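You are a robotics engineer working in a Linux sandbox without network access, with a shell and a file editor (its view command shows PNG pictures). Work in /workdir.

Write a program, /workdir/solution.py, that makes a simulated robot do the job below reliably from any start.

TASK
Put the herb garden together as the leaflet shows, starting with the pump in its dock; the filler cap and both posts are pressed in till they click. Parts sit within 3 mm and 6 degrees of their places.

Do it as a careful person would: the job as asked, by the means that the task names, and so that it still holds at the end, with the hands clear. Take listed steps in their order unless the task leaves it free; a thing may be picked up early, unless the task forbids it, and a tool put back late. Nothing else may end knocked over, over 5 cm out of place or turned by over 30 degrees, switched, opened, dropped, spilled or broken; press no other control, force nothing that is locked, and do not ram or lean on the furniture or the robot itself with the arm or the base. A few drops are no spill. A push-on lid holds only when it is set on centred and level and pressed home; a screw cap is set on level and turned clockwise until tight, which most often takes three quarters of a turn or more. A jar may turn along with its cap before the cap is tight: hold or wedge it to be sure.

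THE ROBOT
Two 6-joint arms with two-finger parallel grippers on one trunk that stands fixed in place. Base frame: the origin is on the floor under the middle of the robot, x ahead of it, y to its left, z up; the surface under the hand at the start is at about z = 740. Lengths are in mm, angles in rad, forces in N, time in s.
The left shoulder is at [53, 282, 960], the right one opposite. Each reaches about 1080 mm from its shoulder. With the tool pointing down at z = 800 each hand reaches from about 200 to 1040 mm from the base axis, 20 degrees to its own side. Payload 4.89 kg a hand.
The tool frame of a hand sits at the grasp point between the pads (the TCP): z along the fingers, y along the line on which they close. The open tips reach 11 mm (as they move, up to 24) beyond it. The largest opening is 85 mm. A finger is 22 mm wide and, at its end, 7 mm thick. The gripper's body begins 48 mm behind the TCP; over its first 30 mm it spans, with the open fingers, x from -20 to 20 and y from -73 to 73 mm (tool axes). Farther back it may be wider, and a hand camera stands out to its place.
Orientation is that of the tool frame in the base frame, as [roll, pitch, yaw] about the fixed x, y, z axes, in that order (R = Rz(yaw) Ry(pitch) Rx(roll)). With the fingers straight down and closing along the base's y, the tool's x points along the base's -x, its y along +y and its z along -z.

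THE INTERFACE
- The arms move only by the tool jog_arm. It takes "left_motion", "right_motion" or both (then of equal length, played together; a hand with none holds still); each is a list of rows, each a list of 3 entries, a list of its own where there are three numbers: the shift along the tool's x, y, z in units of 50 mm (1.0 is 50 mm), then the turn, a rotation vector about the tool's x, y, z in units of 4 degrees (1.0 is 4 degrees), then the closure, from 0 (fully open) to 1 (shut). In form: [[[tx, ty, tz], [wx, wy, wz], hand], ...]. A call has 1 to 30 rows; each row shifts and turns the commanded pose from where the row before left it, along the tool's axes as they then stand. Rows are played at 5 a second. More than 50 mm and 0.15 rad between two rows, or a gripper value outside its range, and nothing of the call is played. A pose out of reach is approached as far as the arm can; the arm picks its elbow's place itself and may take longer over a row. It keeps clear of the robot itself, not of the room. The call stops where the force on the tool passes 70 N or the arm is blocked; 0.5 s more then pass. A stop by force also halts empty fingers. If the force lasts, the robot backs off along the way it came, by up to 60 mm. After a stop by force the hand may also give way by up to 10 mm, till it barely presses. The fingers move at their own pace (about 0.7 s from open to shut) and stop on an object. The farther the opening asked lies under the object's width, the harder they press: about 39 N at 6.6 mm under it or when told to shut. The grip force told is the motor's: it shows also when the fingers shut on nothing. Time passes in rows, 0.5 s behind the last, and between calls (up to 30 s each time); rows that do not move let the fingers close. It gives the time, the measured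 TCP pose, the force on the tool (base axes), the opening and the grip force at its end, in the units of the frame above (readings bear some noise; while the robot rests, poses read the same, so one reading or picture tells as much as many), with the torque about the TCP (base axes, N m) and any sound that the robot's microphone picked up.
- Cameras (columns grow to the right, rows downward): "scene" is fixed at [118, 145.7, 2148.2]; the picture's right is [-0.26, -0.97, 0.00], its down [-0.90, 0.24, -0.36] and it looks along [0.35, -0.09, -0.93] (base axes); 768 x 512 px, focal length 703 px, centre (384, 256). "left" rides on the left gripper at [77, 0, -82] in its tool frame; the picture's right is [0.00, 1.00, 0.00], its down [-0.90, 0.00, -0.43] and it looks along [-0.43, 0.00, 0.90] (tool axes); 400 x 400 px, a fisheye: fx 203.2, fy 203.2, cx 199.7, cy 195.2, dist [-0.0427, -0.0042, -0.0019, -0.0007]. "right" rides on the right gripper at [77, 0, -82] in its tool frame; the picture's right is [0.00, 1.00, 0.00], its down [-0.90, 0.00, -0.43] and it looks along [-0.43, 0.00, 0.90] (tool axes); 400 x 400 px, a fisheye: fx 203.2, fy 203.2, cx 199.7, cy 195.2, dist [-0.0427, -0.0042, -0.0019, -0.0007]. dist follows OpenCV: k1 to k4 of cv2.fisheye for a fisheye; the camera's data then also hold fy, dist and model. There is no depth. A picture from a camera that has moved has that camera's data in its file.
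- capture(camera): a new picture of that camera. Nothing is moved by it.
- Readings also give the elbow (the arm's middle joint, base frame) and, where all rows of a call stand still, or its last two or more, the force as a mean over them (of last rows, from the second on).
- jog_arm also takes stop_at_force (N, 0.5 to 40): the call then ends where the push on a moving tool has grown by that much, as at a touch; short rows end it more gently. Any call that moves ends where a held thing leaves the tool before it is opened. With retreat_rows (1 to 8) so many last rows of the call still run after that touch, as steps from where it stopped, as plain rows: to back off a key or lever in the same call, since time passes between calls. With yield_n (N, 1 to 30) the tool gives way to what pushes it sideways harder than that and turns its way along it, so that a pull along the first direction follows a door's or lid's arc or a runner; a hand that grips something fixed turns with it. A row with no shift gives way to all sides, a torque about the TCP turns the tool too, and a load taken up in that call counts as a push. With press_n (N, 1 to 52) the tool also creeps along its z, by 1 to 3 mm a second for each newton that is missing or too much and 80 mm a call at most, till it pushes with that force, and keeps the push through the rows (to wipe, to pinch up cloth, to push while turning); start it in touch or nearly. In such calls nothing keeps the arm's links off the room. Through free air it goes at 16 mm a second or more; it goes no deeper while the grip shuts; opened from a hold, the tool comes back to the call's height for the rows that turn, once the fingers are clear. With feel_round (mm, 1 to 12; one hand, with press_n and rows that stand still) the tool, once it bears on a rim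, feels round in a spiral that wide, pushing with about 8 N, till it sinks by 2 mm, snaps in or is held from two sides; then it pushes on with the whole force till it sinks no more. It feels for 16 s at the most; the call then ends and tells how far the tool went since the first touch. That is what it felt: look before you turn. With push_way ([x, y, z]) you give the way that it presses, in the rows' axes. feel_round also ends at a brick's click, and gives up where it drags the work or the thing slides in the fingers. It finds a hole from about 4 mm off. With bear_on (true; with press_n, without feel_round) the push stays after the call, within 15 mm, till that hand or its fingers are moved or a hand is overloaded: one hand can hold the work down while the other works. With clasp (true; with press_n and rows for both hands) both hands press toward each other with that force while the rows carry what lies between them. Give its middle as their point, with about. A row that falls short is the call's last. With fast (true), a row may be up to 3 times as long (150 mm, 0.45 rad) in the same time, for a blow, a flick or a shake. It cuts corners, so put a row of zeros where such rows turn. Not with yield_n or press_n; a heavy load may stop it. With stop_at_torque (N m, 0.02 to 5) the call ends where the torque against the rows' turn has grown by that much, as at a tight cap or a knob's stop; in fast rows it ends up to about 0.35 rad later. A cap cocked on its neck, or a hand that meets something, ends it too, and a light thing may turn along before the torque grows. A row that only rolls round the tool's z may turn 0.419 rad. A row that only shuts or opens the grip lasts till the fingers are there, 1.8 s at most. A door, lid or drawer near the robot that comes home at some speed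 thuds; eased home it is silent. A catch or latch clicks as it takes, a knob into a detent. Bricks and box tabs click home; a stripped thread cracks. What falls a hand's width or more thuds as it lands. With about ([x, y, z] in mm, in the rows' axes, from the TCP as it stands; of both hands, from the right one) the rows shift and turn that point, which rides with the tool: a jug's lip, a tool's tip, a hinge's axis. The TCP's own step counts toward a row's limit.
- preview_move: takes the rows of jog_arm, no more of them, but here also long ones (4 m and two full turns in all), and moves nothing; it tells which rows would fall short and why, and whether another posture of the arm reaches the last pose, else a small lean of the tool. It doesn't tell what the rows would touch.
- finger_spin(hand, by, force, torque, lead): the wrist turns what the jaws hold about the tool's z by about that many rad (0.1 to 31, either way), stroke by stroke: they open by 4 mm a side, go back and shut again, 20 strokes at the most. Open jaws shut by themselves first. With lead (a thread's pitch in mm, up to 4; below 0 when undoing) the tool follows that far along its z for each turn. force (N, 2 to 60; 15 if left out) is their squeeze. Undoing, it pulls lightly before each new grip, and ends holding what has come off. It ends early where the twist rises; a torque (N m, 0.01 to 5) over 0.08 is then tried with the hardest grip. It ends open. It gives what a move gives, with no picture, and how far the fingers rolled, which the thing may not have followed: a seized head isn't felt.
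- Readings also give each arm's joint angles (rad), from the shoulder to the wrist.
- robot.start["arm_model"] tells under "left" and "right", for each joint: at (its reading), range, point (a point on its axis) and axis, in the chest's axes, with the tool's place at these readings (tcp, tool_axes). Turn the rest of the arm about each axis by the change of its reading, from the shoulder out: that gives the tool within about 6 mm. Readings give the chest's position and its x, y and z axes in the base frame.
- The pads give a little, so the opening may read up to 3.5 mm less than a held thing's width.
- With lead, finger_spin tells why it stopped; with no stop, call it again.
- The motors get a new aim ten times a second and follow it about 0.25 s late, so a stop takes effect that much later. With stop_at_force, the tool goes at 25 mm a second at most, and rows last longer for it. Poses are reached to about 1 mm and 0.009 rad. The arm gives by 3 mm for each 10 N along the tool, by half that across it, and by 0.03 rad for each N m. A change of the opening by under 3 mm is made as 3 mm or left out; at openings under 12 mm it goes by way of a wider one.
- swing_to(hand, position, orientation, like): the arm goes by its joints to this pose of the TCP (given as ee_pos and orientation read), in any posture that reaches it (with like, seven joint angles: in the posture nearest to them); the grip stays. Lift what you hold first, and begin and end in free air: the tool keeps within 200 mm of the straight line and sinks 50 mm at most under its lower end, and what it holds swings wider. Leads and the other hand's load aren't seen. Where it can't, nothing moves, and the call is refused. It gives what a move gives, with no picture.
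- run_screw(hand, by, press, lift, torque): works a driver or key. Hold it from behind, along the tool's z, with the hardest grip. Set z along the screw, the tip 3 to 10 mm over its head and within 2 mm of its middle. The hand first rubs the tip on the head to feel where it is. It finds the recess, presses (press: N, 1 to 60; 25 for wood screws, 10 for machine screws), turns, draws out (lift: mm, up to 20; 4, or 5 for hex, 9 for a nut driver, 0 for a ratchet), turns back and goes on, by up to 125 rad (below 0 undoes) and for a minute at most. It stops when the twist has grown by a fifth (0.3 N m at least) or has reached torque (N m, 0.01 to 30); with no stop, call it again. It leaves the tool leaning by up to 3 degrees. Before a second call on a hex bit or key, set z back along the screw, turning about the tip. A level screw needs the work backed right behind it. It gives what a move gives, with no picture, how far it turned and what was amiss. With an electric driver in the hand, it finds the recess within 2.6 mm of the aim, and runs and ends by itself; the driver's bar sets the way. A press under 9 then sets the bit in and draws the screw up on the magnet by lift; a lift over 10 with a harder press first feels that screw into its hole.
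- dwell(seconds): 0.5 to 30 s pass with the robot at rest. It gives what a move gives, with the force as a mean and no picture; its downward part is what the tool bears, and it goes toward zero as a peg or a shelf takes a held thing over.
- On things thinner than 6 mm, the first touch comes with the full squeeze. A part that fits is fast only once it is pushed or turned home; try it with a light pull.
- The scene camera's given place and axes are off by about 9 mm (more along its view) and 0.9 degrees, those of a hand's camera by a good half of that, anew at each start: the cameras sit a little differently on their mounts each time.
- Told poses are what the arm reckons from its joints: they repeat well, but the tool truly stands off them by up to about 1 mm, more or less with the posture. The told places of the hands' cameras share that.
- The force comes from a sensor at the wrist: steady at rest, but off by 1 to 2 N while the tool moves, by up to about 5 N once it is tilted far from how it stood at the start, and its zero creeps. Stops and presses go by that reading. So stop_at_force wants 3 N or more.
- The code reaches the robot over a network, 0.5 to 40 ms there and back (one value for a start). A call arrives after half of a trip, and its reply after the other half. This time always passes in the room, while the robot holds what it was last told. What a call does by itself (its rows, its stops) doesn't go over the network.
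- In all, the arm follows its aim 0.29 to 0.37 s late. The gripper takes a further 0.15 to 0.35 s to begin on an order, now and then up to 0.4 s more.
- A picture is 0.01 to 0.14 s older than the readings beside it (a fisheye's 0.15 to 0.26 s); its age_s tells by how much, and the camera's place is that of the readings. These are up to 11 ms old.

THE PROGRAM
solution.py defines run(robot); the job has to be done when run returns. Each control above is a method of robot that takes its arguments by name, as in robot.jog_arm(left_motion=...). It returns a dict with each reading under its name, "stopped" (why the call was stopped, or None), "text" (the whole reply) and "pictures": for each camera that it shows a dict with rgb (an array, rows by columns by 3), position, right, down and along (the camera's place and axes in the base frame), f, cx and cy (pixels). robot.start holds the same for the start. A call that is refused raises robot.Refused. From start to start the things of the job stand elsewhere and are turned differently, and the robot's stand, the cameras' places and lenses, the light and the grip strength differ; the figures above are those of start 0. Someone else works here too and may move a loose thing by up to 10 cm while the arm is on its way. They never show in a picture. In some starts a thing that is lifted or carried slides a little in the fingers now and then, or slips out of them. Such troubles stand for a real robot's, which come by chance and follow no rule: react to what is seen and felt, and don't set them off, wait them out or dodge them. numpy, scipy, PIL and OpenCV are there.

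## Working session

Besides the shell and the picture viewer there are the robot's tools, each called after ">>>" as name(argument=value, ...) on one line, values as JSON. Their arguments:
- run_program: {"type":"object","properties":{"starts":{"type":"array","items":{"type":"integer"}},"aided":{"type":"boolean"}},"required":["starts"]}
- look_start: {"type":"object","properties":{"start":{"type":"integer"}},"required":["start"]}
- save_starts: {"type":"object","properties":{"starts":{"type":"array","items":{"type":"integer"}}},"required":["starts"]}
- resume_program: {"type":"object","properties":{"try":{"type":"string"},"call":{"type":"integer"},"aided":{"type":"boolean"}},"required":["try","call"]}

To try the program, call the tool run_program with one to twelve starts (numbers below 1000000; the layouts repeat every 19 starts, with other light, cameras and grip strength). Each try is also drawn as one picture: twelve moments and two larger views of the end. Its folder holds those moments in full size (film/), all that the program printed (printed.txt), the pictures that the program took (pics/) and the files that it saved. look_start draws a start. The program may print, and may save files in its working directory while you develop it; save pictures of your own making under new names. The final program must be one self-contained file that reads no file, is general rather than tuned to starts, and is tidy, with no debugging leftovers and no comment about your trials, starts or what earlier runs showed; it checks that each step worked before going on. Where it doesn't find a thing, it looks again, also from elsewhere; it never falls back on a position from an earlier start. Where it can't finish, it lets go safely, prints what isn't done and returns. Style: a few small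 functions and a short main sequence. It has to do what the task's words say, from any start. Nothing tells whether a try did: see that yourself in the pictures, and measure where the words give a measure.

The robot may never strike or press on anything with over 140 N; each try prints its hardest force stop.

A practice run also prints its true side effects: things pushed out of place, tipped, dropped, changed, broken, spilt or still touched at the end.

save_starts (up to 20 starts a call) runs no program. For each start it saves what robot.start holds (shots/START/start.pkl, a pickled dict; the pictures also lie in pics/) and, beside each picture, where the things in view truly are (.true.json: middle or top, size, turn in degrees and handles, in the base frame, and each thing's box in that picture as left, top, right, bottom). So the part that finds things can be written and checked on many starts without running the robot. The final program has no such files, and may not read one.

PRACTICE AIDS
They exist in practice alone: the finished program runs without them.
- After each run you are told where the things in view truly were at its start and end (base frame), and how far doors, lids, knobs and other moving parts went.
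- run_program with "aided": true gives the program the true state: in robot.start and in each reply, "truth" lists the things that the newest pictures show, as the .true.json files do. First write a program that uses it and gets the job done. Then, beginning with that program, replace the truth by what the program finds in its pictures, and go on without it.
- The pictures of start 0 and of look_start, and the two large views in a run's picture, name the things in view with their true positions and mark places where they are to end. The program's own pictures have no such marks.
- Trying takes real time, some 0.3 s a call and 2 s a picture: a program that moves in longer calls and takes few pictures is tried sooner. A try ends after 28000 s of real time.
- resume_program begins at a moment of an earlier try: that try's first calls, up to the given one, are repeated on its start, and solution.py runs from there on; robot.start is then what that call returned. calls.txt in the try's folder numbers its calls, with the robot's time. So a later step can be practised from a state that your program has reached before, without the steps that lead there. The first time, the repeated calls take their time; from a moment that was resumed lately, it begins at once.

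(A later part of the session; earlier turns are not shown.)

>>> run_program(starts=[57,58,59,60,61,62], aided=true)

```text
start 57: the program ran to its end; ended at 2566 s after 680 calls; force stops 0; side effects: none; picture: runs/019_start57/film.png
truly, at the start (base frame, mm): water pump middle [565.0, 415.0, 769.0], turned 3.0 degrees; grow deck middle [702.0, 249.0, 760.0], turned 3.0 degrees; grow basket middle [571.0, -220.0, 768.0], turned 114.0 degrees; peat pellet middle [597.0, -336.0, 771.0], turned -92.0 degrees; sprout dome middle [594.0, -424.0, 761.0], turned -92.0 degrees; grow basket middle [680.0, -251.0, 768.0], turned -92.0 degrees; peat pellet middle [677.0, -339.0, 771.0], turned -92.0 degrees; sprout dome middle [674.0, -427.0, 761.0], turned -92.0 degrees; grow basket middle [753.0, -270.0, 768.0], turned 92.0 degrees; peat pellet middle [727.0, -351.0, 771.0], turned 152.0 degrees; sprout dome middle [754.0, -429.0, 761.0], turned -92.0 degrees; grow basket middle [818.0, -233.0, 768.0], turned -51.0 degrees; peat pellet middle [841.0, -372.0, 771.0], turned -104.0 degrees; sprout dome middle [837.0, -448.0, 761.0], turned -111.0 degrees; float stick middle [704.0, 421.0, 784.0], turned -87.0 degrees; light bar middle [697.0, 367.0, 752.0], turned 3.0 degrees
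truly, at the end (base frame, mm): water pump middle [757.0, -141.0, 772.0], turned 179.0 degrees; grow deck middle [704.0, 254.0, 760.0], turned 2.0 degrees; grow basket middle [571.0, -220.0, 768.0], turned 114.0 degrees; peat pellet middle [597.0, -336.0, 771.0], turned -92.0 degrees; sprout dome middle [594.0, -424.0, 761.0], turned -92.0 degrees; grow basket middle [680.0, -251.0, 768.0], turned -92.0 degrees; peat pellet middle [677.0, -339.0, 771.0], turned -92.0 degrees; sprout dome middle [674.0, -427.0, 761.0], turned -92.0 degrees; grow basket middle [753.0, -270.0, 768.0], turned 92.0 degrees; peat pellet middle [727.0, -351.0, 771.0], turned 152.0 degrees; sprout dome middle [754.0, -429.0, 761.0], turned -92.0 degrees; grow basket middle [818.0, -233.0, 768.0], turned -51.0 degrees; peat pellet middle [841.0, -372.0, 771.0], turned -104.0 degrees; sprout dome middle [837.0, -448.0, 761.0], turned -111.0 degrees; float stick middle [704.0, 421.0, 784.0], turned -87.0 degrees; light bar middle [697.0, 367.0, 752.0], turned 3.0 degrees

start 58: the program ran to its end; ended at 1542 s after 415 calls; force stops 0; side effects: none; picture: runs/019_start58/film.png
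truly, at the start (base frame, mm): water pump middle [684.0, 446.0, 769.0], turned -2.0 degrees; grow deck middle [809.0, 271.0, 760.0], turned -2.0 degrees; grow basket middle [707.0, -240.0, 768.0], turned -44.0 degrees; peat pellet middle [660.0, -361.0, 771.0], turned 46.0 degrees; sprout dome middle [663.0, -428.0, 761.0], turned -18.0 degrees; grow basket middle [777.0, -254.0, 768.0], turned -93.0 degrees; peat pellet middle [807.0, -328.0, 771.0], turned 50.0 degrees; sprout dome middle [767.0, -430.0, 761.0], turned -93.0 degrees; grow basket middle [856.0, -258.0, 768.0], turned -93.0 degrees; peat pellet middle [852.0, -346.0, 771.0], turned -93.0 degrees; sprout dome middle [834.0, -432.0, 761.0], turned -171.0 degrees; grow basket middle [927.0, -244.0, 768.0], turned 73.0 degrees; peat pellet middle [902.0, -353.0, 771.0], turned -95.0 degrees; sprout dome middle [926.0, -439.0, 761.0], turned -93.0 degrees; float stick middle [856.0, 442.0, 784.0], turned -6.0 degrees; light bar middle [812.0, 390.0, 752.0], turned -2.0 degrees
truly, at the end (base frame, mm): water pump middle [855.0, -141.0, 772.0], turned 0.0 degrees; grow deck middle [809.0, 271.0, 760.0], turned -2.0 degrees; grow basket middle [707.0, -240.0, 768.0], turned -44.0 degrees; peat pellet middle [660.0, -361.0, 771.0], turned 46.0 degrees; grow basket middle [777.0, -254.0, 768.0], turned -93.0 degrees; peat pellet middle [807.0, -328.0, 771.0], turned 50.0 degrees; grow basket middle [927.0, -244.0, 768.0], turned 73.0 degrees; float stick middle [856.0, 442.0, 784.0], turned -6.0 degrees; light bar middle [812.0, 390.0, 752.0], turned -2.0 degrees; filler cap middle [756.0, 444.0, 756.0], turned -92.0 degrees; light post middle [889.0, 440.0, 828.0], turned -92.0 degrees; light post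 middle [949.0, 438.0, 828.0], turned -92.0 degrees; water tank middle [844.0, -13.0, 774.0], turned -91.0 degrees; leaflet middle [1120.0, -43.0, 873.0], turned -86.0 degrees; parts tray middle [812.0, -344.0, 746.0], turned -93.0 degrees; parts tray middle [811.0, 335.0, 754.0], turned -92.0 degrees

start 59: the program ran to its end; ended at 445 s after 120 calls; force stops 0; side effects: none; picture: runs/019_start59/film.png
truly, at the start (base frame, mm): water pump middle [717.0, 366.0, 769.0], turned 1.0 degrees; grow deck middle [851.0, 198.0, 760.0], turned 1.0 degrees; grow basket middle [724.0, -273.0, 768.0], turned 58.0 degrees; peat pellet middle [790.0, -377.0, 771.0], turned -108.0 degrees; sprout dome middle [740.0, -445.0, 761.0], turned 127.0 degrees; grow basket middle [835.0, -290.0, 768.0], turned -90.0 degrees; peat pellet middle [911.0, -335.0, 771.0], turned -104.0 degrees; sprout dome middle [843.0, -491.0, 761.0], turned 156.0 degrees; grow basket middle [920.0, -261.0, 768.0], turned 106.0 degrees; peat pellet middle [881.0, -406.0, 771.0], turned 139.0 degrees; sprout dome middle [914.0, -466.0, 761.0], turned -90.0 degrees; grow basket middle [995.0, -290.0, 768.0], turned -90.0 degrees; peat pellet middle [970.0, -392.0, 771.0], turned -96.0 degrees; sprout dome middle [994.0, -466.0, 761.0], turned -90.0 degrees; float stick middle [857.0, 370.0, 784.0], turned -89.0 degrees; light bar middle [848.0, 317.0, 752.0], turned 1.0 degrees
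truly, at the end (base frame, mm): water pump middle [907.0, -191.0, 772.0], turned 1.0 degrees; grow deck middle [851.0, 198.0, 760.0], turned 1.0 degrees; grow basket middle [724.0, -273.0, 768.0], turned 58.0 degrees; peat pellet middle [790.0, -377.0, 771.0], turned -108.0 degrees; sprout dome middle [740.0, -445.0, 761.0], turned 127.0 degrees; grow basket middle [835.0, -290.0, 768.0], turned -90.0 degrees; peat pellet middle [911.0, -335.0, 771.0], turned -104.0 degrees; sprout dome middle [843.0, -491.0, 761.0], turned 156.0 degrees; grow basket middle [920.0, -261.0, 768.0], turned 106.0 degrees; peat pellet middle [881.0, -406.0, 771.0], turned 139.0 degrees; sprout dome middle [914.0, -466.0, 761.0], turned -90.0 degrees; grow basket middle [995.0, -290.0, 768.0], turned -90.0 degrees; peat pellet middle [970.0, -392.0, 771.0], turned -96.0 degrees; sprout dome middle [994.0, -466.0, 761.0], turned -90.0 degrees; float stick middle [857.0, 370.0, 784.0], turned -89.0 degrees; light bar middle [848.0, 317.0, 752.0], turned 1.0 degrees

start 60: the program ran to its end; ended at 2597 s after 630 calls; force stops 0; side effects: none; picture: runs/019_start60/film.png
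truly, at the start (base frame, mm): water pump middle [555.0, 526.0, 769.0], turned -1.0 degrees; grow deck middle [683.0, 352.0, 760.0], turned -1.0 degrees; grow basket middle [591.0, -200.0, 768.0], turned -108.0 degrees; peat pellet middle [556.0, -273.0, 771.0], turned -159.0 degrees; sprout dome middle [625.0, -269.0, 761.0], turned -164.0 degrees; grow basket middle [661.0, -191.0, 768.0], turned 130.0 degrees; peat pellet middle [690.0, -258.0, 771.0], turned -70.0 degrees; sprout dome middle [665.0, -339.0, 761.0], turned -87.0 degrees; grow basket middle [801.0, -191.0, 768.0], turned -1.0 degrees; peat pellet middle [740.0, -273.0, 771.0], turned -176.0 degrees; sprout dome middle [756.0, -360.0, 761.0], turned -68.0 degrees; grow basket middle [812.0, -121.0, 768.0], turned 94.0 degrees; peat pellet middle [819.0, -242.0, 771.0], turned -87.0 degrees; sprout dome middle [825.0, -330.0, 761.0], turned -87.0 degrees; float stick middle [722.0, 516.0, 784.0], turned -89.0 degrees; light bar middle [685.0, 471.0, 752.0], turned -1.0 degrees
truly, at the end (base frame, mm): water pump middle [709.0, -49.0, 770.0], turned 179.0 degrees; grow deck middle [683.0, 352.0, 760.0], turned -1.0 degrees; grow basket middle [591.0, -200.0, 768.0], turned -108.0 degrees; peat pellet middle [556.0, -273.0, 771.0], turned -159.0 degrees; sprout dome middle [625.0, -269.0, 761.0], turned -164.0 degrees; grow basket middle [661.0, -191.0, 768.0], turned 130.0 degrees; peat pellet middle [690.0, -258.0, 771.0], turned -70.0 degrees; sprout dome middle [665.0, -339.0, 761.0], turned -87.0 degrees; grow basket middle [801.0, -191.0, 768.0], turned -1.0 degrees; peat pellet middle [740.0, -273.0, 771.0], turned -176.0 degrees; sprout dome middle [756.0, -360.0, 761.0], turned -68.0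 degrees; grow basket middle [812.0, -121.0, 768.0], turned 94.0 degrees; peat pellet middle [819.0, -242.0, 771.0], turned -87.0 degrees; sprout dome middle [825.0, -330.0, 761.0], turned -87.0 degrees; float stick middle [722.0, 516.0, 784.0], turned -89.0 degrees; light bar middle [685.0, 471.0, 752.0], turned -1.0 degrees

start 61: the program ran to its end; ended at 2183 s after 563 calls; force stops 0; side effects: none; picture: runs/019_start61/film.png
truly, at the start (base frame, mm): water pump middle [605.0, 340.0, 769.0], turned 4.0 degrees; grow deck middle [745.0, 177.0, 760.0], turned 4.0 degrees; grow basket middle [624.0, -392.0, 768.0], turned -118.0 degrees; peat pellet middle [659.0, -468.0, 771.0], turned 79.0 degrees; sprout dome middle [640.0, -529.0, 761.0], turned -90.0 degrees; grow basket middle [735.0, -329.0, 768.0], turned -81.0 degrees; peat pellet middle [756.0, -463.0, 771.0], turned 173.0 degrees; sprout dome middle [720.0, -529.0, 761.0], turned -90.0 degrees; grow basket middle [800.0, -353.0, 768.0], turned -90.0 degrees; peat pellet middle [824.0, -440.0, 771.0], turned -143.0 degrees; sprout dome middle [800.0, -529.0, 761.0], turned -90.0 degrees; grow basket middle [864.0, -319.0, 768.0], turned -165.0 degrees; peat pellet middle [882.0, -415.0, 771.0], turned -27.0 degrees; sprout dome middle [880.0, -529.0, 761.0], turned -90.0 degrees; float stick middle [770.0, 355.0, 784.0], turned -113.0 degrees; light bar middle [738.0, 295.0, 752.0], turned 4.0 degrees
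truly, at the end (base frame, mm): water pump middle [763.0, -236.0, 769.0], turned -134.0 degrees; grow deck middle [745.0, 177.0, 760.0], turned 4.0 degrees; grow basket middle [624.0, -392.0, 768.0], turned -118.0 degrees; peat pellet middle [659.0, -468.0, 771.0], turned 79.0 degrees; sprout dome middle [640.0, -529.0, 761.0], turned -90.0 degrees; grow basket middle [735.0, -329.0, 768.0], turned -81.0 degrees; peat pellet middle [756.0, -463.0, 771.0], turned 173.0 degrees; sprout dome middle [720.0, -529.0, 761.0], turned -90.0 degrees; grow basket middle [800.0, -353.0, 768.0], turned -90.0 degrees; peat pellet middle [824.0, -440.0, 771.0], turned -143.0 degrees; sprout dome middle [800.0, -529.0, 761.0], turned -90.0 degrees; grow basket middle [864.0, -319.0, 768.0], turned -165.0 degrees; peat pellet middle [882.0, -415.0, 771.0], turned -27.0 degrees; sprout dome middle [880.0, -529.0, 761.0], turned -90.0 degrees; float stick middle [770.0, 355.0, 784.0], turned -113.0 degrees; light bar middle [738.0, 295.0, 752.0], turned 4.0 degrees

start 62: the program ran to its end; ended at 1757 s after 404 calls; force stops 0; side effects: none; picture: runs/019_start62/film.png
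truly, at the start (base frame, mm): water pump middle [710.0, 372.0, 769.0], turned 5.0 degrees; grow deck middle [855.0, 213.0, 760.0], turned 5.0 degrees; grow basket middle [725.0, -356.0, 768.0], turned -27.0 degrees; peat pellet middle [753.0, -432.0, 771.0], turned -81.0 degrees; sprout dome middle [741.0, -500.0, 761.0], turned -84.0 degrees; grow basket middle [814.0, -293.0, 768.0], turned -62.0 degrees; peat pellet middle [811.0, -403.0, 771.0], turned -84.0 degrees; sprout dome middle [820.0, -491.0, 761.0], turned -84.0 degrees; grow basket middle [881.0, -307.0, 768.0], turned -84.0 degrees; peat pellet middle [856.0, -369.0, 771.0], turned -93.0 degrees; sprout dome middle [888.0, -477.0, 761.0], turned -119.0 degrees; grow basket middle [960.0, -299.0, 768.0], turned -84.0 degrees; peat pellet middle [939.0, -359.0, 771.0], turned -43.0 degrees; sprout dome middle [971.0, -453.0, 761.0], turned -150.0 degrees; float stick middle [875.0, 386.0, 784.0], turned -151.0 degrees; light bar middle [844.0, 331.0, 752.0], turned 5.0 degrees
truly, at the end (base frame, mm): water pump middle [906.0, -141.0, 765.0], turned -28.0 degrees; grow deck middle [855.0, 213.0, 760.0], turned 5.0 degrees; grow basket middle [725.0, -356.0, 768.0], turned -27.0 degrees; peat pellet middle [753.0, -432.0, 771.0], turned -81.0 degrees; sprout dome middle [741.0, -500.0, 761.0], turned -84.0 degrees; grow basket middle [814.0, -293.0, 768.0], turned -62.0 degrees; peat pellet middle [811.0, -403.0, 771.0], turned -84.0 degrees; sprout dome middle [820.0, -491.0, 761.0], turned -84.0 degrees; grow basket middle [881.0, -307.0, 768.0], turned -84.0 degrees; peat pellet middle [856.0, -369.0, 771.0], turned -93.0 degrees; sprout dome middle [888.0, -477.0, 761.0], turned -119.0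 degrees; grow basket middle [960.0, -299.0, 768.0], turned -84.0 degrees; peat pellet middle [939.0, -359.0, 771.0], turned -43.0 degrees; sprout dome middle [971.0, -453.0, 761.0], turned -150.0 degrees; float stick middle [875.0, 386.0, 784.0], turned -151.0 degrees; light bar middle [844.0, 331.0, 752.0], turned 5.0 degrees
```

```bash
cd /workdir && ls && wc -l src/*
```

```text
dev
pics
runs
shots
solution.py
src
start0
tmp
   67 src/a_frames.py
  202 src/b_vision.py
  114 src/c_hand.py
  165 src/d_kit.py
  195 src/e_plan.py
  114 src/e_search.py
  411 src/f_bench.py
 1268 total
```

```bash
cd /workdir && export OMP_NUM_THREADS=1 && python dev/dr.py 019 2>&1 | head -200
```

```text
== 019_start57
0 pump: l10w40 
   DROP hh F0(pump 582,364,784 0° m0.95 e1/0°) l10w40 
   DROP hhh F1(pump 711,-3,772 0° m0.93 e1/0°) l20w30 hh F2(pump 597,-15,765 0° m1.02 e0/0°) l10w40 
   DROP hh F3(pump 582,412,758 91° m0.67 e1/90°) l40w40 hh F4(pump 595,55,764 0° m0.99 e1/0°) l10w40 
   DROP hh F5(pump 781,102,760 88° m0.68 e2/90°) FREE True !no hand could bring the pump to its seat; hh F6(pump 762,80,762 90° m0.72 e1/90°) l90w38 hh F7(pump 596,-84,754 92° m0.75 e2/90°) !pump slipped out of the fingers; hhhhhhh F8(pump 653,-72,760 90° m0.68 e1/90°) l90w38 hh F9(pump 596,-85,759 91° m0.70 e1/90°) r30w30 hh F10(pump 595,-84,765 0° m1.03 e1/0°) l10w40 
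   DROP hh F11(pump 754,-137,778 22° m0.88 e1/23°) !pump slipped out of the fingers; hh F12(pump 781,-116,767 76° m0.61 e2/77°) r90w38 hh F13(pump 597,56,753 91° m0.78 e2/90°) l40w40 hh F14(pump 594,55,764 0° m1.00 e1/0°) l10w40 
   DROP hh F15(pump 641,195,782 0° m0.90 e1/0°) l10w40 !pump slipped out of the fingers; hh F16(pump 683,259,784 126° m0.62 e25/90°) !fingers met something beside the pump; hh F17(pump 703,269,770 90° m0.60 e2/90°) l50w40 hh F18(pump 596,54,764 0° m0.97 e1/0°) l10w40 OK !OPEN [1, 2, 3, 4, 5, 6, 7, 8, 9, 10, 11, !real 2361.1819672584534 cpu 912.80462438
== 019_start58
0 pump: l0w40 r0w40 
   DROP hh F0(pump 836,-23,763 94° m0.73 e1/90°) l120w40 hh F1(pump 697,57,754 90° m0.76 e1/90°) l40w40 hh F2(pump 695,-12,765 0° m1.01 e1/0°) r0w40 
   DROP hh F3(pump 735,-41,766 0° m1.02 e1/0°) r0w40 
   DROP hh F4(pump 853,-91,765 90° m0.76 e2/90°) r90w38 hh F5(pump 696,-84,759 91° m0.77 e1/90°) r50w30 hh F6(pump 696,-82,765 0° m1.03 e1/0°) r0w40 
   DROP hh F7(pump 856,-88,772 0° m1.00 e1/0°) r0w40 
   DROP hh F8(pump 699,-13,765 0° m1.01 e0/0°) r0w40 
   DROP hh F9(pump 863,-2,762 90° m0.84 e1/90°) r60w40 hh F10(pump 696,-13,765 0° m1.03 e0/0°) r0w40 OK !OPEN [1, 2, 3, 4, 5, 6, 7, 8, 9, 10, 11, !real 1536.550444841385 cpu 503.50288295
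== 019_start59
0 pump: l0w40 r0w40 
   DROP hh F0(pump 796,-53,765 0° m0.99 e1/0°) r10w40 
   DROP hh F1(pump 907,-191,770 0° m0.96 e2/0°) OK !OPEN [1, 2, 3, 4, 5, 6, 7, 8, 9, 10, 11, !real 504.1253299713135 cpu 148.558649294
== 019_start60
0 pump: l0w40 
   DROP hh F0(pump 633,125,759 88° m0.77 e2/90°) l90w30 hh F1(pump 596,88,760 89° m0.81 e1/90°) l30w30 hh F2(pump 596,17,764 0° m1.02 e1/0°) l0w40 
   DROP hh F3(pump 719,190,761 93° m0.71 e1/90°) FREE True !no hand could bring the pump to its seat; hh F4(pump 743,186,761 89° m0.85 e1/90°) l90w40 hh F5(pump 597,156,753 92° m0.78 e2/90°) l50w40 hh F6(pump 595,86,764 0° m1.01 e1/0°) l0w40 
   DROP hh F7(pump 627,329,781 0° m0.91 e1/0°) l0w40 
   DROP hhhhhhhhhhh !pump was not found; hhhhhhhhhhh F8(pump 748,-26,774 159° m0.43 e42/144°) !fingers did not get the pump; hhhhhhh !pump was not found; hhhhhhh F9(pump 768,-29,781 168° m0.50 e63/144°) FREE True !no hand could bring the pump to its seat; hhhhh !pump was not found; !SKIP; !OPEN [1, 2, 3, 4, 5, 6, 7, 8, 9, 10, 11, !real 2558.4613032341003 cpu 1083.7177373
== 019_start61
0 pump: !pump slipped out of the fingers; hh F0(pump 600,326,768 0° m0.91 e1/0°) l0w40 !pump slipped out of the fingers; hh F1(pump 642,-44,765 0° m0.99 e1/0°) r0w40 
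   DROP hh F2(pump 786,-110,762 89° m0.85 e2/90°) r90w40 hh F3(pump 647,-114,754 93° m0.78 e1/90°) r50w40 hh F4(pump 644,-115,765 0° m1.04 e1/0°) r0w40 
   DROP hh F5(pump 764,-204,765 88° m0.67 e3/90°) r90w38 hh F6(pump 646,-185,760 88° m0.71 e1/90°) r20w30 hh F7(pump 645,-44,765 0° m0.98 e1/0°) r0w40 
   DROP hhhhhhhh F8(pump 855,-292,802 23° m0.45 e112/140°) !fingers did not get the pump; hh F9(pump 1005,-257,768 84° m0.61 e243/140°) !fingers did not get the pump; hh F10(pump 1004,-256,768 84° m0.63 e242/140°) !fingers did not get the pump; hh F11(pump 1006,-257,767 85° m0.66 e243/140°) !fingers did not get the pump; hhhhhh F12(pump 1006,-257,767 84° m0.70 e244/140°) !fingers did not get the pump; !SKIP; !OPEN [1, 2, 3, 4, 5, 6, 7, 8, 9, 10, 11, !real 2106.910726070404 cpu 782.979102193
== 019_start62
0 pump: l0w40 r0w40 
   DROP hhhhhhh F0(pump 1070,-173,764 77° m0.62 e167/105°) !fingers met something beside the pump; hhhh F1(pump 1077,-164,763 72° m0.60 e172/105°) FREE True !no hand could bring the pump to its seat; hhhhhh F2(pump 1080,-175,764 71° m0.60 e177/105°) FREE True !no hand could bring the pump to its seat; hhhhhh F3(pump 1080,-177,766 79° m0.58 e178/105°) !fingers met something beside the pump; hhhhhhhhh F4(pump 1090,-183,768 83° m0.58 e189/105°) !fingers met something beside the pump; !SKIP; !OPEN [1, 2, 3, 4, 5, 6, 7, 8, 9, 10, 11, !real 1847.8674175739288 cpu 698.11203254
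```

```bash
cd /workdir && cat src/a_frames.py src/b_vision.py
```

```text
"""Puts the herb garden together with the two hands and their cameras. Lengths in mm, angles in degrees."""
from collections import Counter
from contextlib import suppress
from copy import copy
from dataclasses import dataclass, field, replace
from functools import cache

import cv2
import numpy as np
from numpy.linalg import inv, norm
from scipy.ndimage import gaussian_filter1d, map_coordinates
from scipy.optimize import least_squares
from scipy.spatial.transform import Rotation


class Trouble(Exception):
    """A step did not work out."""


# ---------------------------------------------------------------- poses

def frame(x=0, y=0, z=0, yaw=0, pitch=0, roll=0):
    """A 4 x 4 pose, or a stack of them where the arguments are arrays."""
    values = np.stack(np.broadcast_arrays(x, y, z, yaw, pitch, roll), -1).astype(float)
    flat = values.reshape(-1, 6)
    poses = np.tile(np.eye(4), (len(flat), 1, 1))
    poses[:, :3, :3] = Rotation.from_euler('ZYX', flat[:, 3:], degrees=True).as_matrix()
    poses[:, :3, 3] = flat[:, :3]
    return poses.reshape(values.shape[:-1] + (4, 4))


def numbers(pose):
    """The arguments of frame that give this pose."""
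    (xx, _, _), (xy, _, _), (xz, yz, zz) = pose[:3, :3]
    return np.r_[pose[:3, 3], np.degrees([np.arctan2(xy, xx), np.arctan2(-xz, np.hypot(xx, xy)), np.arctan2(yz, zz)])]


def carry(pose, points):
    """Points given in a pose's own frame, in the frame around it."""
    return points @ np.swapaxes(pose[..., :3, :3], -1, -2) + pose[..., None, :3, 3]


def unit(vectors):
    return vectors / (norm(vectors, axis=-1, keepdims=True) + 1e-9)


def gap(a, b):
    return norm(a[:3, 3] - b[:3, 3])


def angle(a, b):
    """The angle between unit vectors."""
    return np.degrees(np.arccos((a * b).sum(-1).clip(-1, 1)))


def raised(poses, by):
    return frame(z=by) @ poses


def combinations(*axes):
    return [axis.ravel() for axis in np.meshgrid(*axes)]


UP = np.array([0., 0., 1.])
DOWN = frame(pitch=180)  # a tool with its fingers straight down and its camera toward the robot

RANDOM = np.random.default_rng(0)
# ---------------------------------------------------------------- seeing

GREEN, WHITE, BLUE, RED, BLACK, WARM, BROWN, PALE = range(8)


def tints(rgb):
    """One map for each colour, bright where the picture has that colour."""
    r, g, b = rgb
    green = g - (r + b) / 2
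    black = -90 * np.log(np.maximum(r, b) + 30)
    warm = 300 * (r - g - 1) / (g + 20)
    brown = np.minimum(warm, 85 - 0.65 * r + 350 * (b - 0.57 * g) / (g + 20))  # darker and duller than wood
    pale = 3 * np.minimum.reduce([g - b, g - r + 15, 0.17 * g - green]) + 0.6 * g
    return np.stack([green, np.minimum(r, b), (b - r) / 2, (r - g) / 2, black, warm, brown, pale])


def passes(rgb):
    """One map for each colour, 0 where the picture can't have that colour and else 1."""
    r, g, b = rgb
    maps = np.ones((8, *r.shape))
    maps[BROWN] = (g < 120) & (b > 0.66 * g - 6) & (r > 1.15 * g - 4)
    maps[PALE] = (g < 200) & (r < 1.45 * g + 3) & (r > 0.78 * g - 3)
    return maps


def sample(maps, colours, pixels, order=1):
    return map_coordinates(maps, np.broadcast_arrays(colours, pixels[..., 1], pixels[..., 0]), order=order, cval=np.nan)


def edges(colour, rings, hole, screen=(0, 0)):
    """Points on the edges of a solid (or hole) whose corners lie in these level rings.

    A row holds the point, the normals of the two faces that meet there, the solid's colour,
    and the height and radius of a disc that may screen it from view."""
    around, upward = np.roll(rings, -1, 1) - rings, np.diff(rings, axis=0)
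    walls = unit(np.cross(around[:-1], upward)) * (-1 if hole else 1)
    lid = np.broadcast_to(UP, walls[:1].shape)
    faces = np.concatenate([-lid, walls, lid])
    groups = [(rings, around, faces[:-1], faces[1:]), (rings[:-1], upward, np.roll(walls, 1, 1), walls)]
    rows = []
    for group in groups[:1 if hole else 2]:
        for start, run, a, b in zip(*(part.reshape(-1, 3) for part in group)):
            count = int(norm(run) ** 0.6 / 1.6) + 1
            rows += [np.r_[start + run * (i + 0.5) / count, a, b, colour, screen] for i in range(count)]
    return np.array(rows)


def turned(colour, *profile, at=(0, 0), hole=False, screen=(0, 0)):
    """A round solid from pairs of height and radius."""
    turn = np.radians(np.arange(0, 360, 15))
    rings = [np.c_[at[0] + r * np.cos(turn), at[1] + r * np.sin(turn), 0 * turn + z] for z, r in profile]
    return edges(colour, np.array(rings), hole, screen)


def block(colour, length, width, foot, top, at=(0, 0), hole=False):
    corners = np.array([[1, -1], [1, 1], [-1, 1], [-1, -1]]) * (length / 2, width / 2) + at
    return edges(colour, np.array([np.c_[corners, [z] * 4] for z in (foot, top)]), hole)


class View:
    """A picture of a hand's camera, with the hand itself blanked out."""

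    def __init__(self, hand, picture):
        self.hand, self.pose, self.lens = hand, hand.pose, picture
        blank = np.full(picture['rgb'].shape[:2], 1, np.uint8)
        cv2.circle(blank, (round(picture['cx']), round(picture['cy'])), round(picture['f']), 0, -1)
        for *centre, radius in gripper(hand.width):
            seen = carry(inv(hand.mount), np.array([centre]))
            size = picture['f'] * (radius + 4) / norm(seen)
            cv2.circle(blank, tuple(self.pixels(seen)[0].astype(int).tolist()), int(size), 1, -1)
        self.rgb = np.where(blank, np.nan, (picture['rgb'] * hand.gains).transpose(2, 0, 1))
        self.tints, self.passes = tints(self.rgb), passes(self.rgb)

    def camera(self):
        return self.pose @ self.hand.mount

    def pixels(self, points):
        """Where points given in the camera's frame show in the picture."""
        lens, aside = self.lens, norm(points[..., :2], axis=-1, keepdims=True) + 1e-9
        off_axis = np.minimum(np.arctan2(aside, points[..., 2:]), 1.4)
        bent = off_axis * np.polyval([*lens['dist'][::-1], 1], off_axis ** 2)
        return points[..., :2] * bent / aside * (lens['f'], lens['fy']) + (lens['cx'], lens['cy'])

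    def project(self, points):
        return self.pixels(carry(inv(self.camera()), points))

    def without(self, clouds):
        """The same view with these clouds of points blanked out too."""
        view, blank = copy(self), np.zeros(self.rgb.shape[1:], np.uint8)
        for points in clouds:
            cv2.fillConvexPoly(blank, cv2.convexHull(self.project(points).round().astype(np.int32)), 1)
        view.tints = np.where(blank, np.nan, self.tints)
        return view

    def outline(self, shape, poses):
        """The shape's outline at each pose: the pose's index, the points, their outward directions and colours."""
        eyes = (inv(poses) @ self.camera())[:, :3, 3]
        points, a, b = shape[:, :3], shape[:, 3:6], shape[:, 6:9]
        facing_a, facing_b = (eyes @ n.T - (points * n).sum(1) for n in (a, b))
        i, k = np.nonzero(facing_a * facing_b < 0)
        sight = eyes[i] - points[k]
        share = (shape[k, 10] - points[k, 2]) / sight[:, 2]
        shows = (share <= 0) | (norm(points[k, :2] + share[:, None] * sight[:, :2], axis=1) >= shape[k, 11])
        i, k = i[shows], k[shows]
        return i, points[k], unit(a[k] * abs(facing_b[i, k, None]) + b[k] * abs(facing_a[i, k, None])), shape[k, 9]


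def balance(views, points):
    """The gains of red, green and blue that make the white thing at these points look the same in any light."""
    colours = [sample(view.rgb, np.arange(3)[:, None], view.project(points)) for view in views]
    colour = np.nanmedian(np.hstack(colours), axis=1) / views[0].hand.gains
    return np.nan_to_num(colour[1] / colour * (1.04, 1, 0.93), nan=1)


def changes(before, after, height):
    """The places at that height where two pictures of the fixed camera differ."""
    old, new = (np.log(cv2.GaussianBlur(picture['rgb'] + 30., (0, 0), 1.5)) for picture in (before, after))
    differs = norm(new - old - np.median(new - old, (0, 1)), axis=2) > 0.15
    _, _, blobs, centres = cv2.connectedComponentsWithStats(cv2.dilate(differs.astype(np.uint8), np.ones((5, 5))))
    aside = (centres - (after['cx'], after['cy']))[1:][blobs[1:, cv2.CC_STAT_AREA] > 60] / after['f']
    rays = after['along'] + aside @ [after['right'], after['down']]
    return after['position'] + rays * (height - after['position'][2]) / rays[:, 2:]


def match(shape, poses, views, probe=2.5):
    """For each pose, the share of the shape's outline that shows with the right colour inside."""
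    hits, seen, whole = np.zeros((3, len(poses)))
    for view in views:
        i, points, outward, colours = view.outline(shape, poses)
        pairs = points[:, None] + outward[:, None] * np.array([[-probe], [probe]])
        pixels = view.pixels(carry((inv(view.camera()) @ poses)[i], pairs))
        inner, outer = sample(view.tints, colours[:, None], pixels).T
        contrast = np.minimum(np.tanh((inner - outer) / 18), sample(view.passes, colours, pixels[:, 0], 0))
        hits += np.bincount(i, np.nan_to_num(contrast), len(poses))
        seen += np.bincount(i, np.isfinite(contrast), len(poses))
        whole += np.bincount(i, minlength=len(poses))
    return hits / np.maximum(seen, whole * min(0.5, 1.7 / len(views)) + 1)


def trace(shape, pose, view, reach):
    """Outline points of the shape, the edges seen within reach (pixels) of them, and the directions across."""
    _, points, outward, colours = view.outline(shape, pose[None])
    placed = inv(view.camera()) @ pose
    expected = view.pixels(carry(placed, points))
    across = unit(view.pixels(carry(placed, points + outward)) - expected)
    steps = np.arange(-reach - 1.5, reach + 1.6, 0.1)
    profiles = sample(view.tints, colours[:, None], expected[:, None] + across[:, None] * steps[:, None])
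    slopes = np.nan_to_num(-10 * gaussian_filter1d(profiles, 7, axis=1, order=1, mode='nearest'))
    offsets = steps[slopes.argmax(1)]
    good = (abs(offsets) < reach) & (slopes.max(1) > 3) & np.isfinite(profiles).all(1)
    return points[good], (expected + across * offsets[:, None])[good], across[good]


def fit(shape, pose, views, spread, mount_spread=(0,) * 6, reaches=(4, 2.5, 1.5, 1.5)):
    """The pose at which the shape's outline lies on the edges in the views.

    The spreads tell how far the pose and the camera's mount may be off; the mount is corrected too."""
    scale = np.r_[spread, mount_spread, 0.4]
    free, hand = np.nonzero(scale)[0], views[-1].hand
    first, mount, shifts = pose, hand.mount, np.zeros(len(scale))

    def apply(values):
        shifts[free] = values * scale[free]
        hand.mount = mount @ frame(*shifts[6:12])
        return frame(*shifts[:3]) @ first @ frame(0, 0, 0, *shifts[3:6])

    def misfit(values, traces):
        trial = apply(values)
        return np.concatenate([0.3 * values] + [
            ((view.pixels(carry(inv(view.camera()) @ trial, points)) - found) * across).sum(1) + shifts[12]
            for view, (points, found, across) in zip(views, traces)])

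    values = np.zeros(len(free))
    for reach in reaches:
        traces = [trace(shape, pose, view, reach) for view in views]
        values = least_squares(misfit, values, args=(traces,), loss='cauchy', f_scale=0.25 * reach, max_nfev=20).x
        pose = apply(values)
    return pose


def thinned(shape, count):
    return shape[RANDOM.permutation(len(shape))[:count]]


def peaks(shape, poses, views, probe, count, apart):
    """Those of the poses that match best, at some distance from one another."""
    shape, best = thinned(shape, 250), []
    scores = np.concatenate([match(shape, poses[i:i + 3000], views, probe) for i in range(0, len(poses), 3000)])
    while len(best) < count and scores.max() > 0:
        best.append(poses[scores.argmax()])
        scores[norm(poses[:, :3, 3] - best[-1][:3, 3], axis=1) < apart] = 0
    return best


def climb(shape, pose, views, spread):
    """A pose near the given one that matches better, found by ever finer random trials."""
    shape, middle = thinned(shape, 500), shape[:, :3].mean(0)
    for share in np.geomspace(1, 0.2, 8):
        shifts = np.vstack([np.zeros(6), RANDOM.normal(size=(120, 6)) * spread * share]).T
        trials = frame(*shifts[:3]) @ pose @ frame(*middle, *shifts[3:]) @ frame(*-middle)
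        pose = trials[match(shape, trials, views, 1.5 + 0.7 * share * spread[0]).argmax()]
    return pose
```

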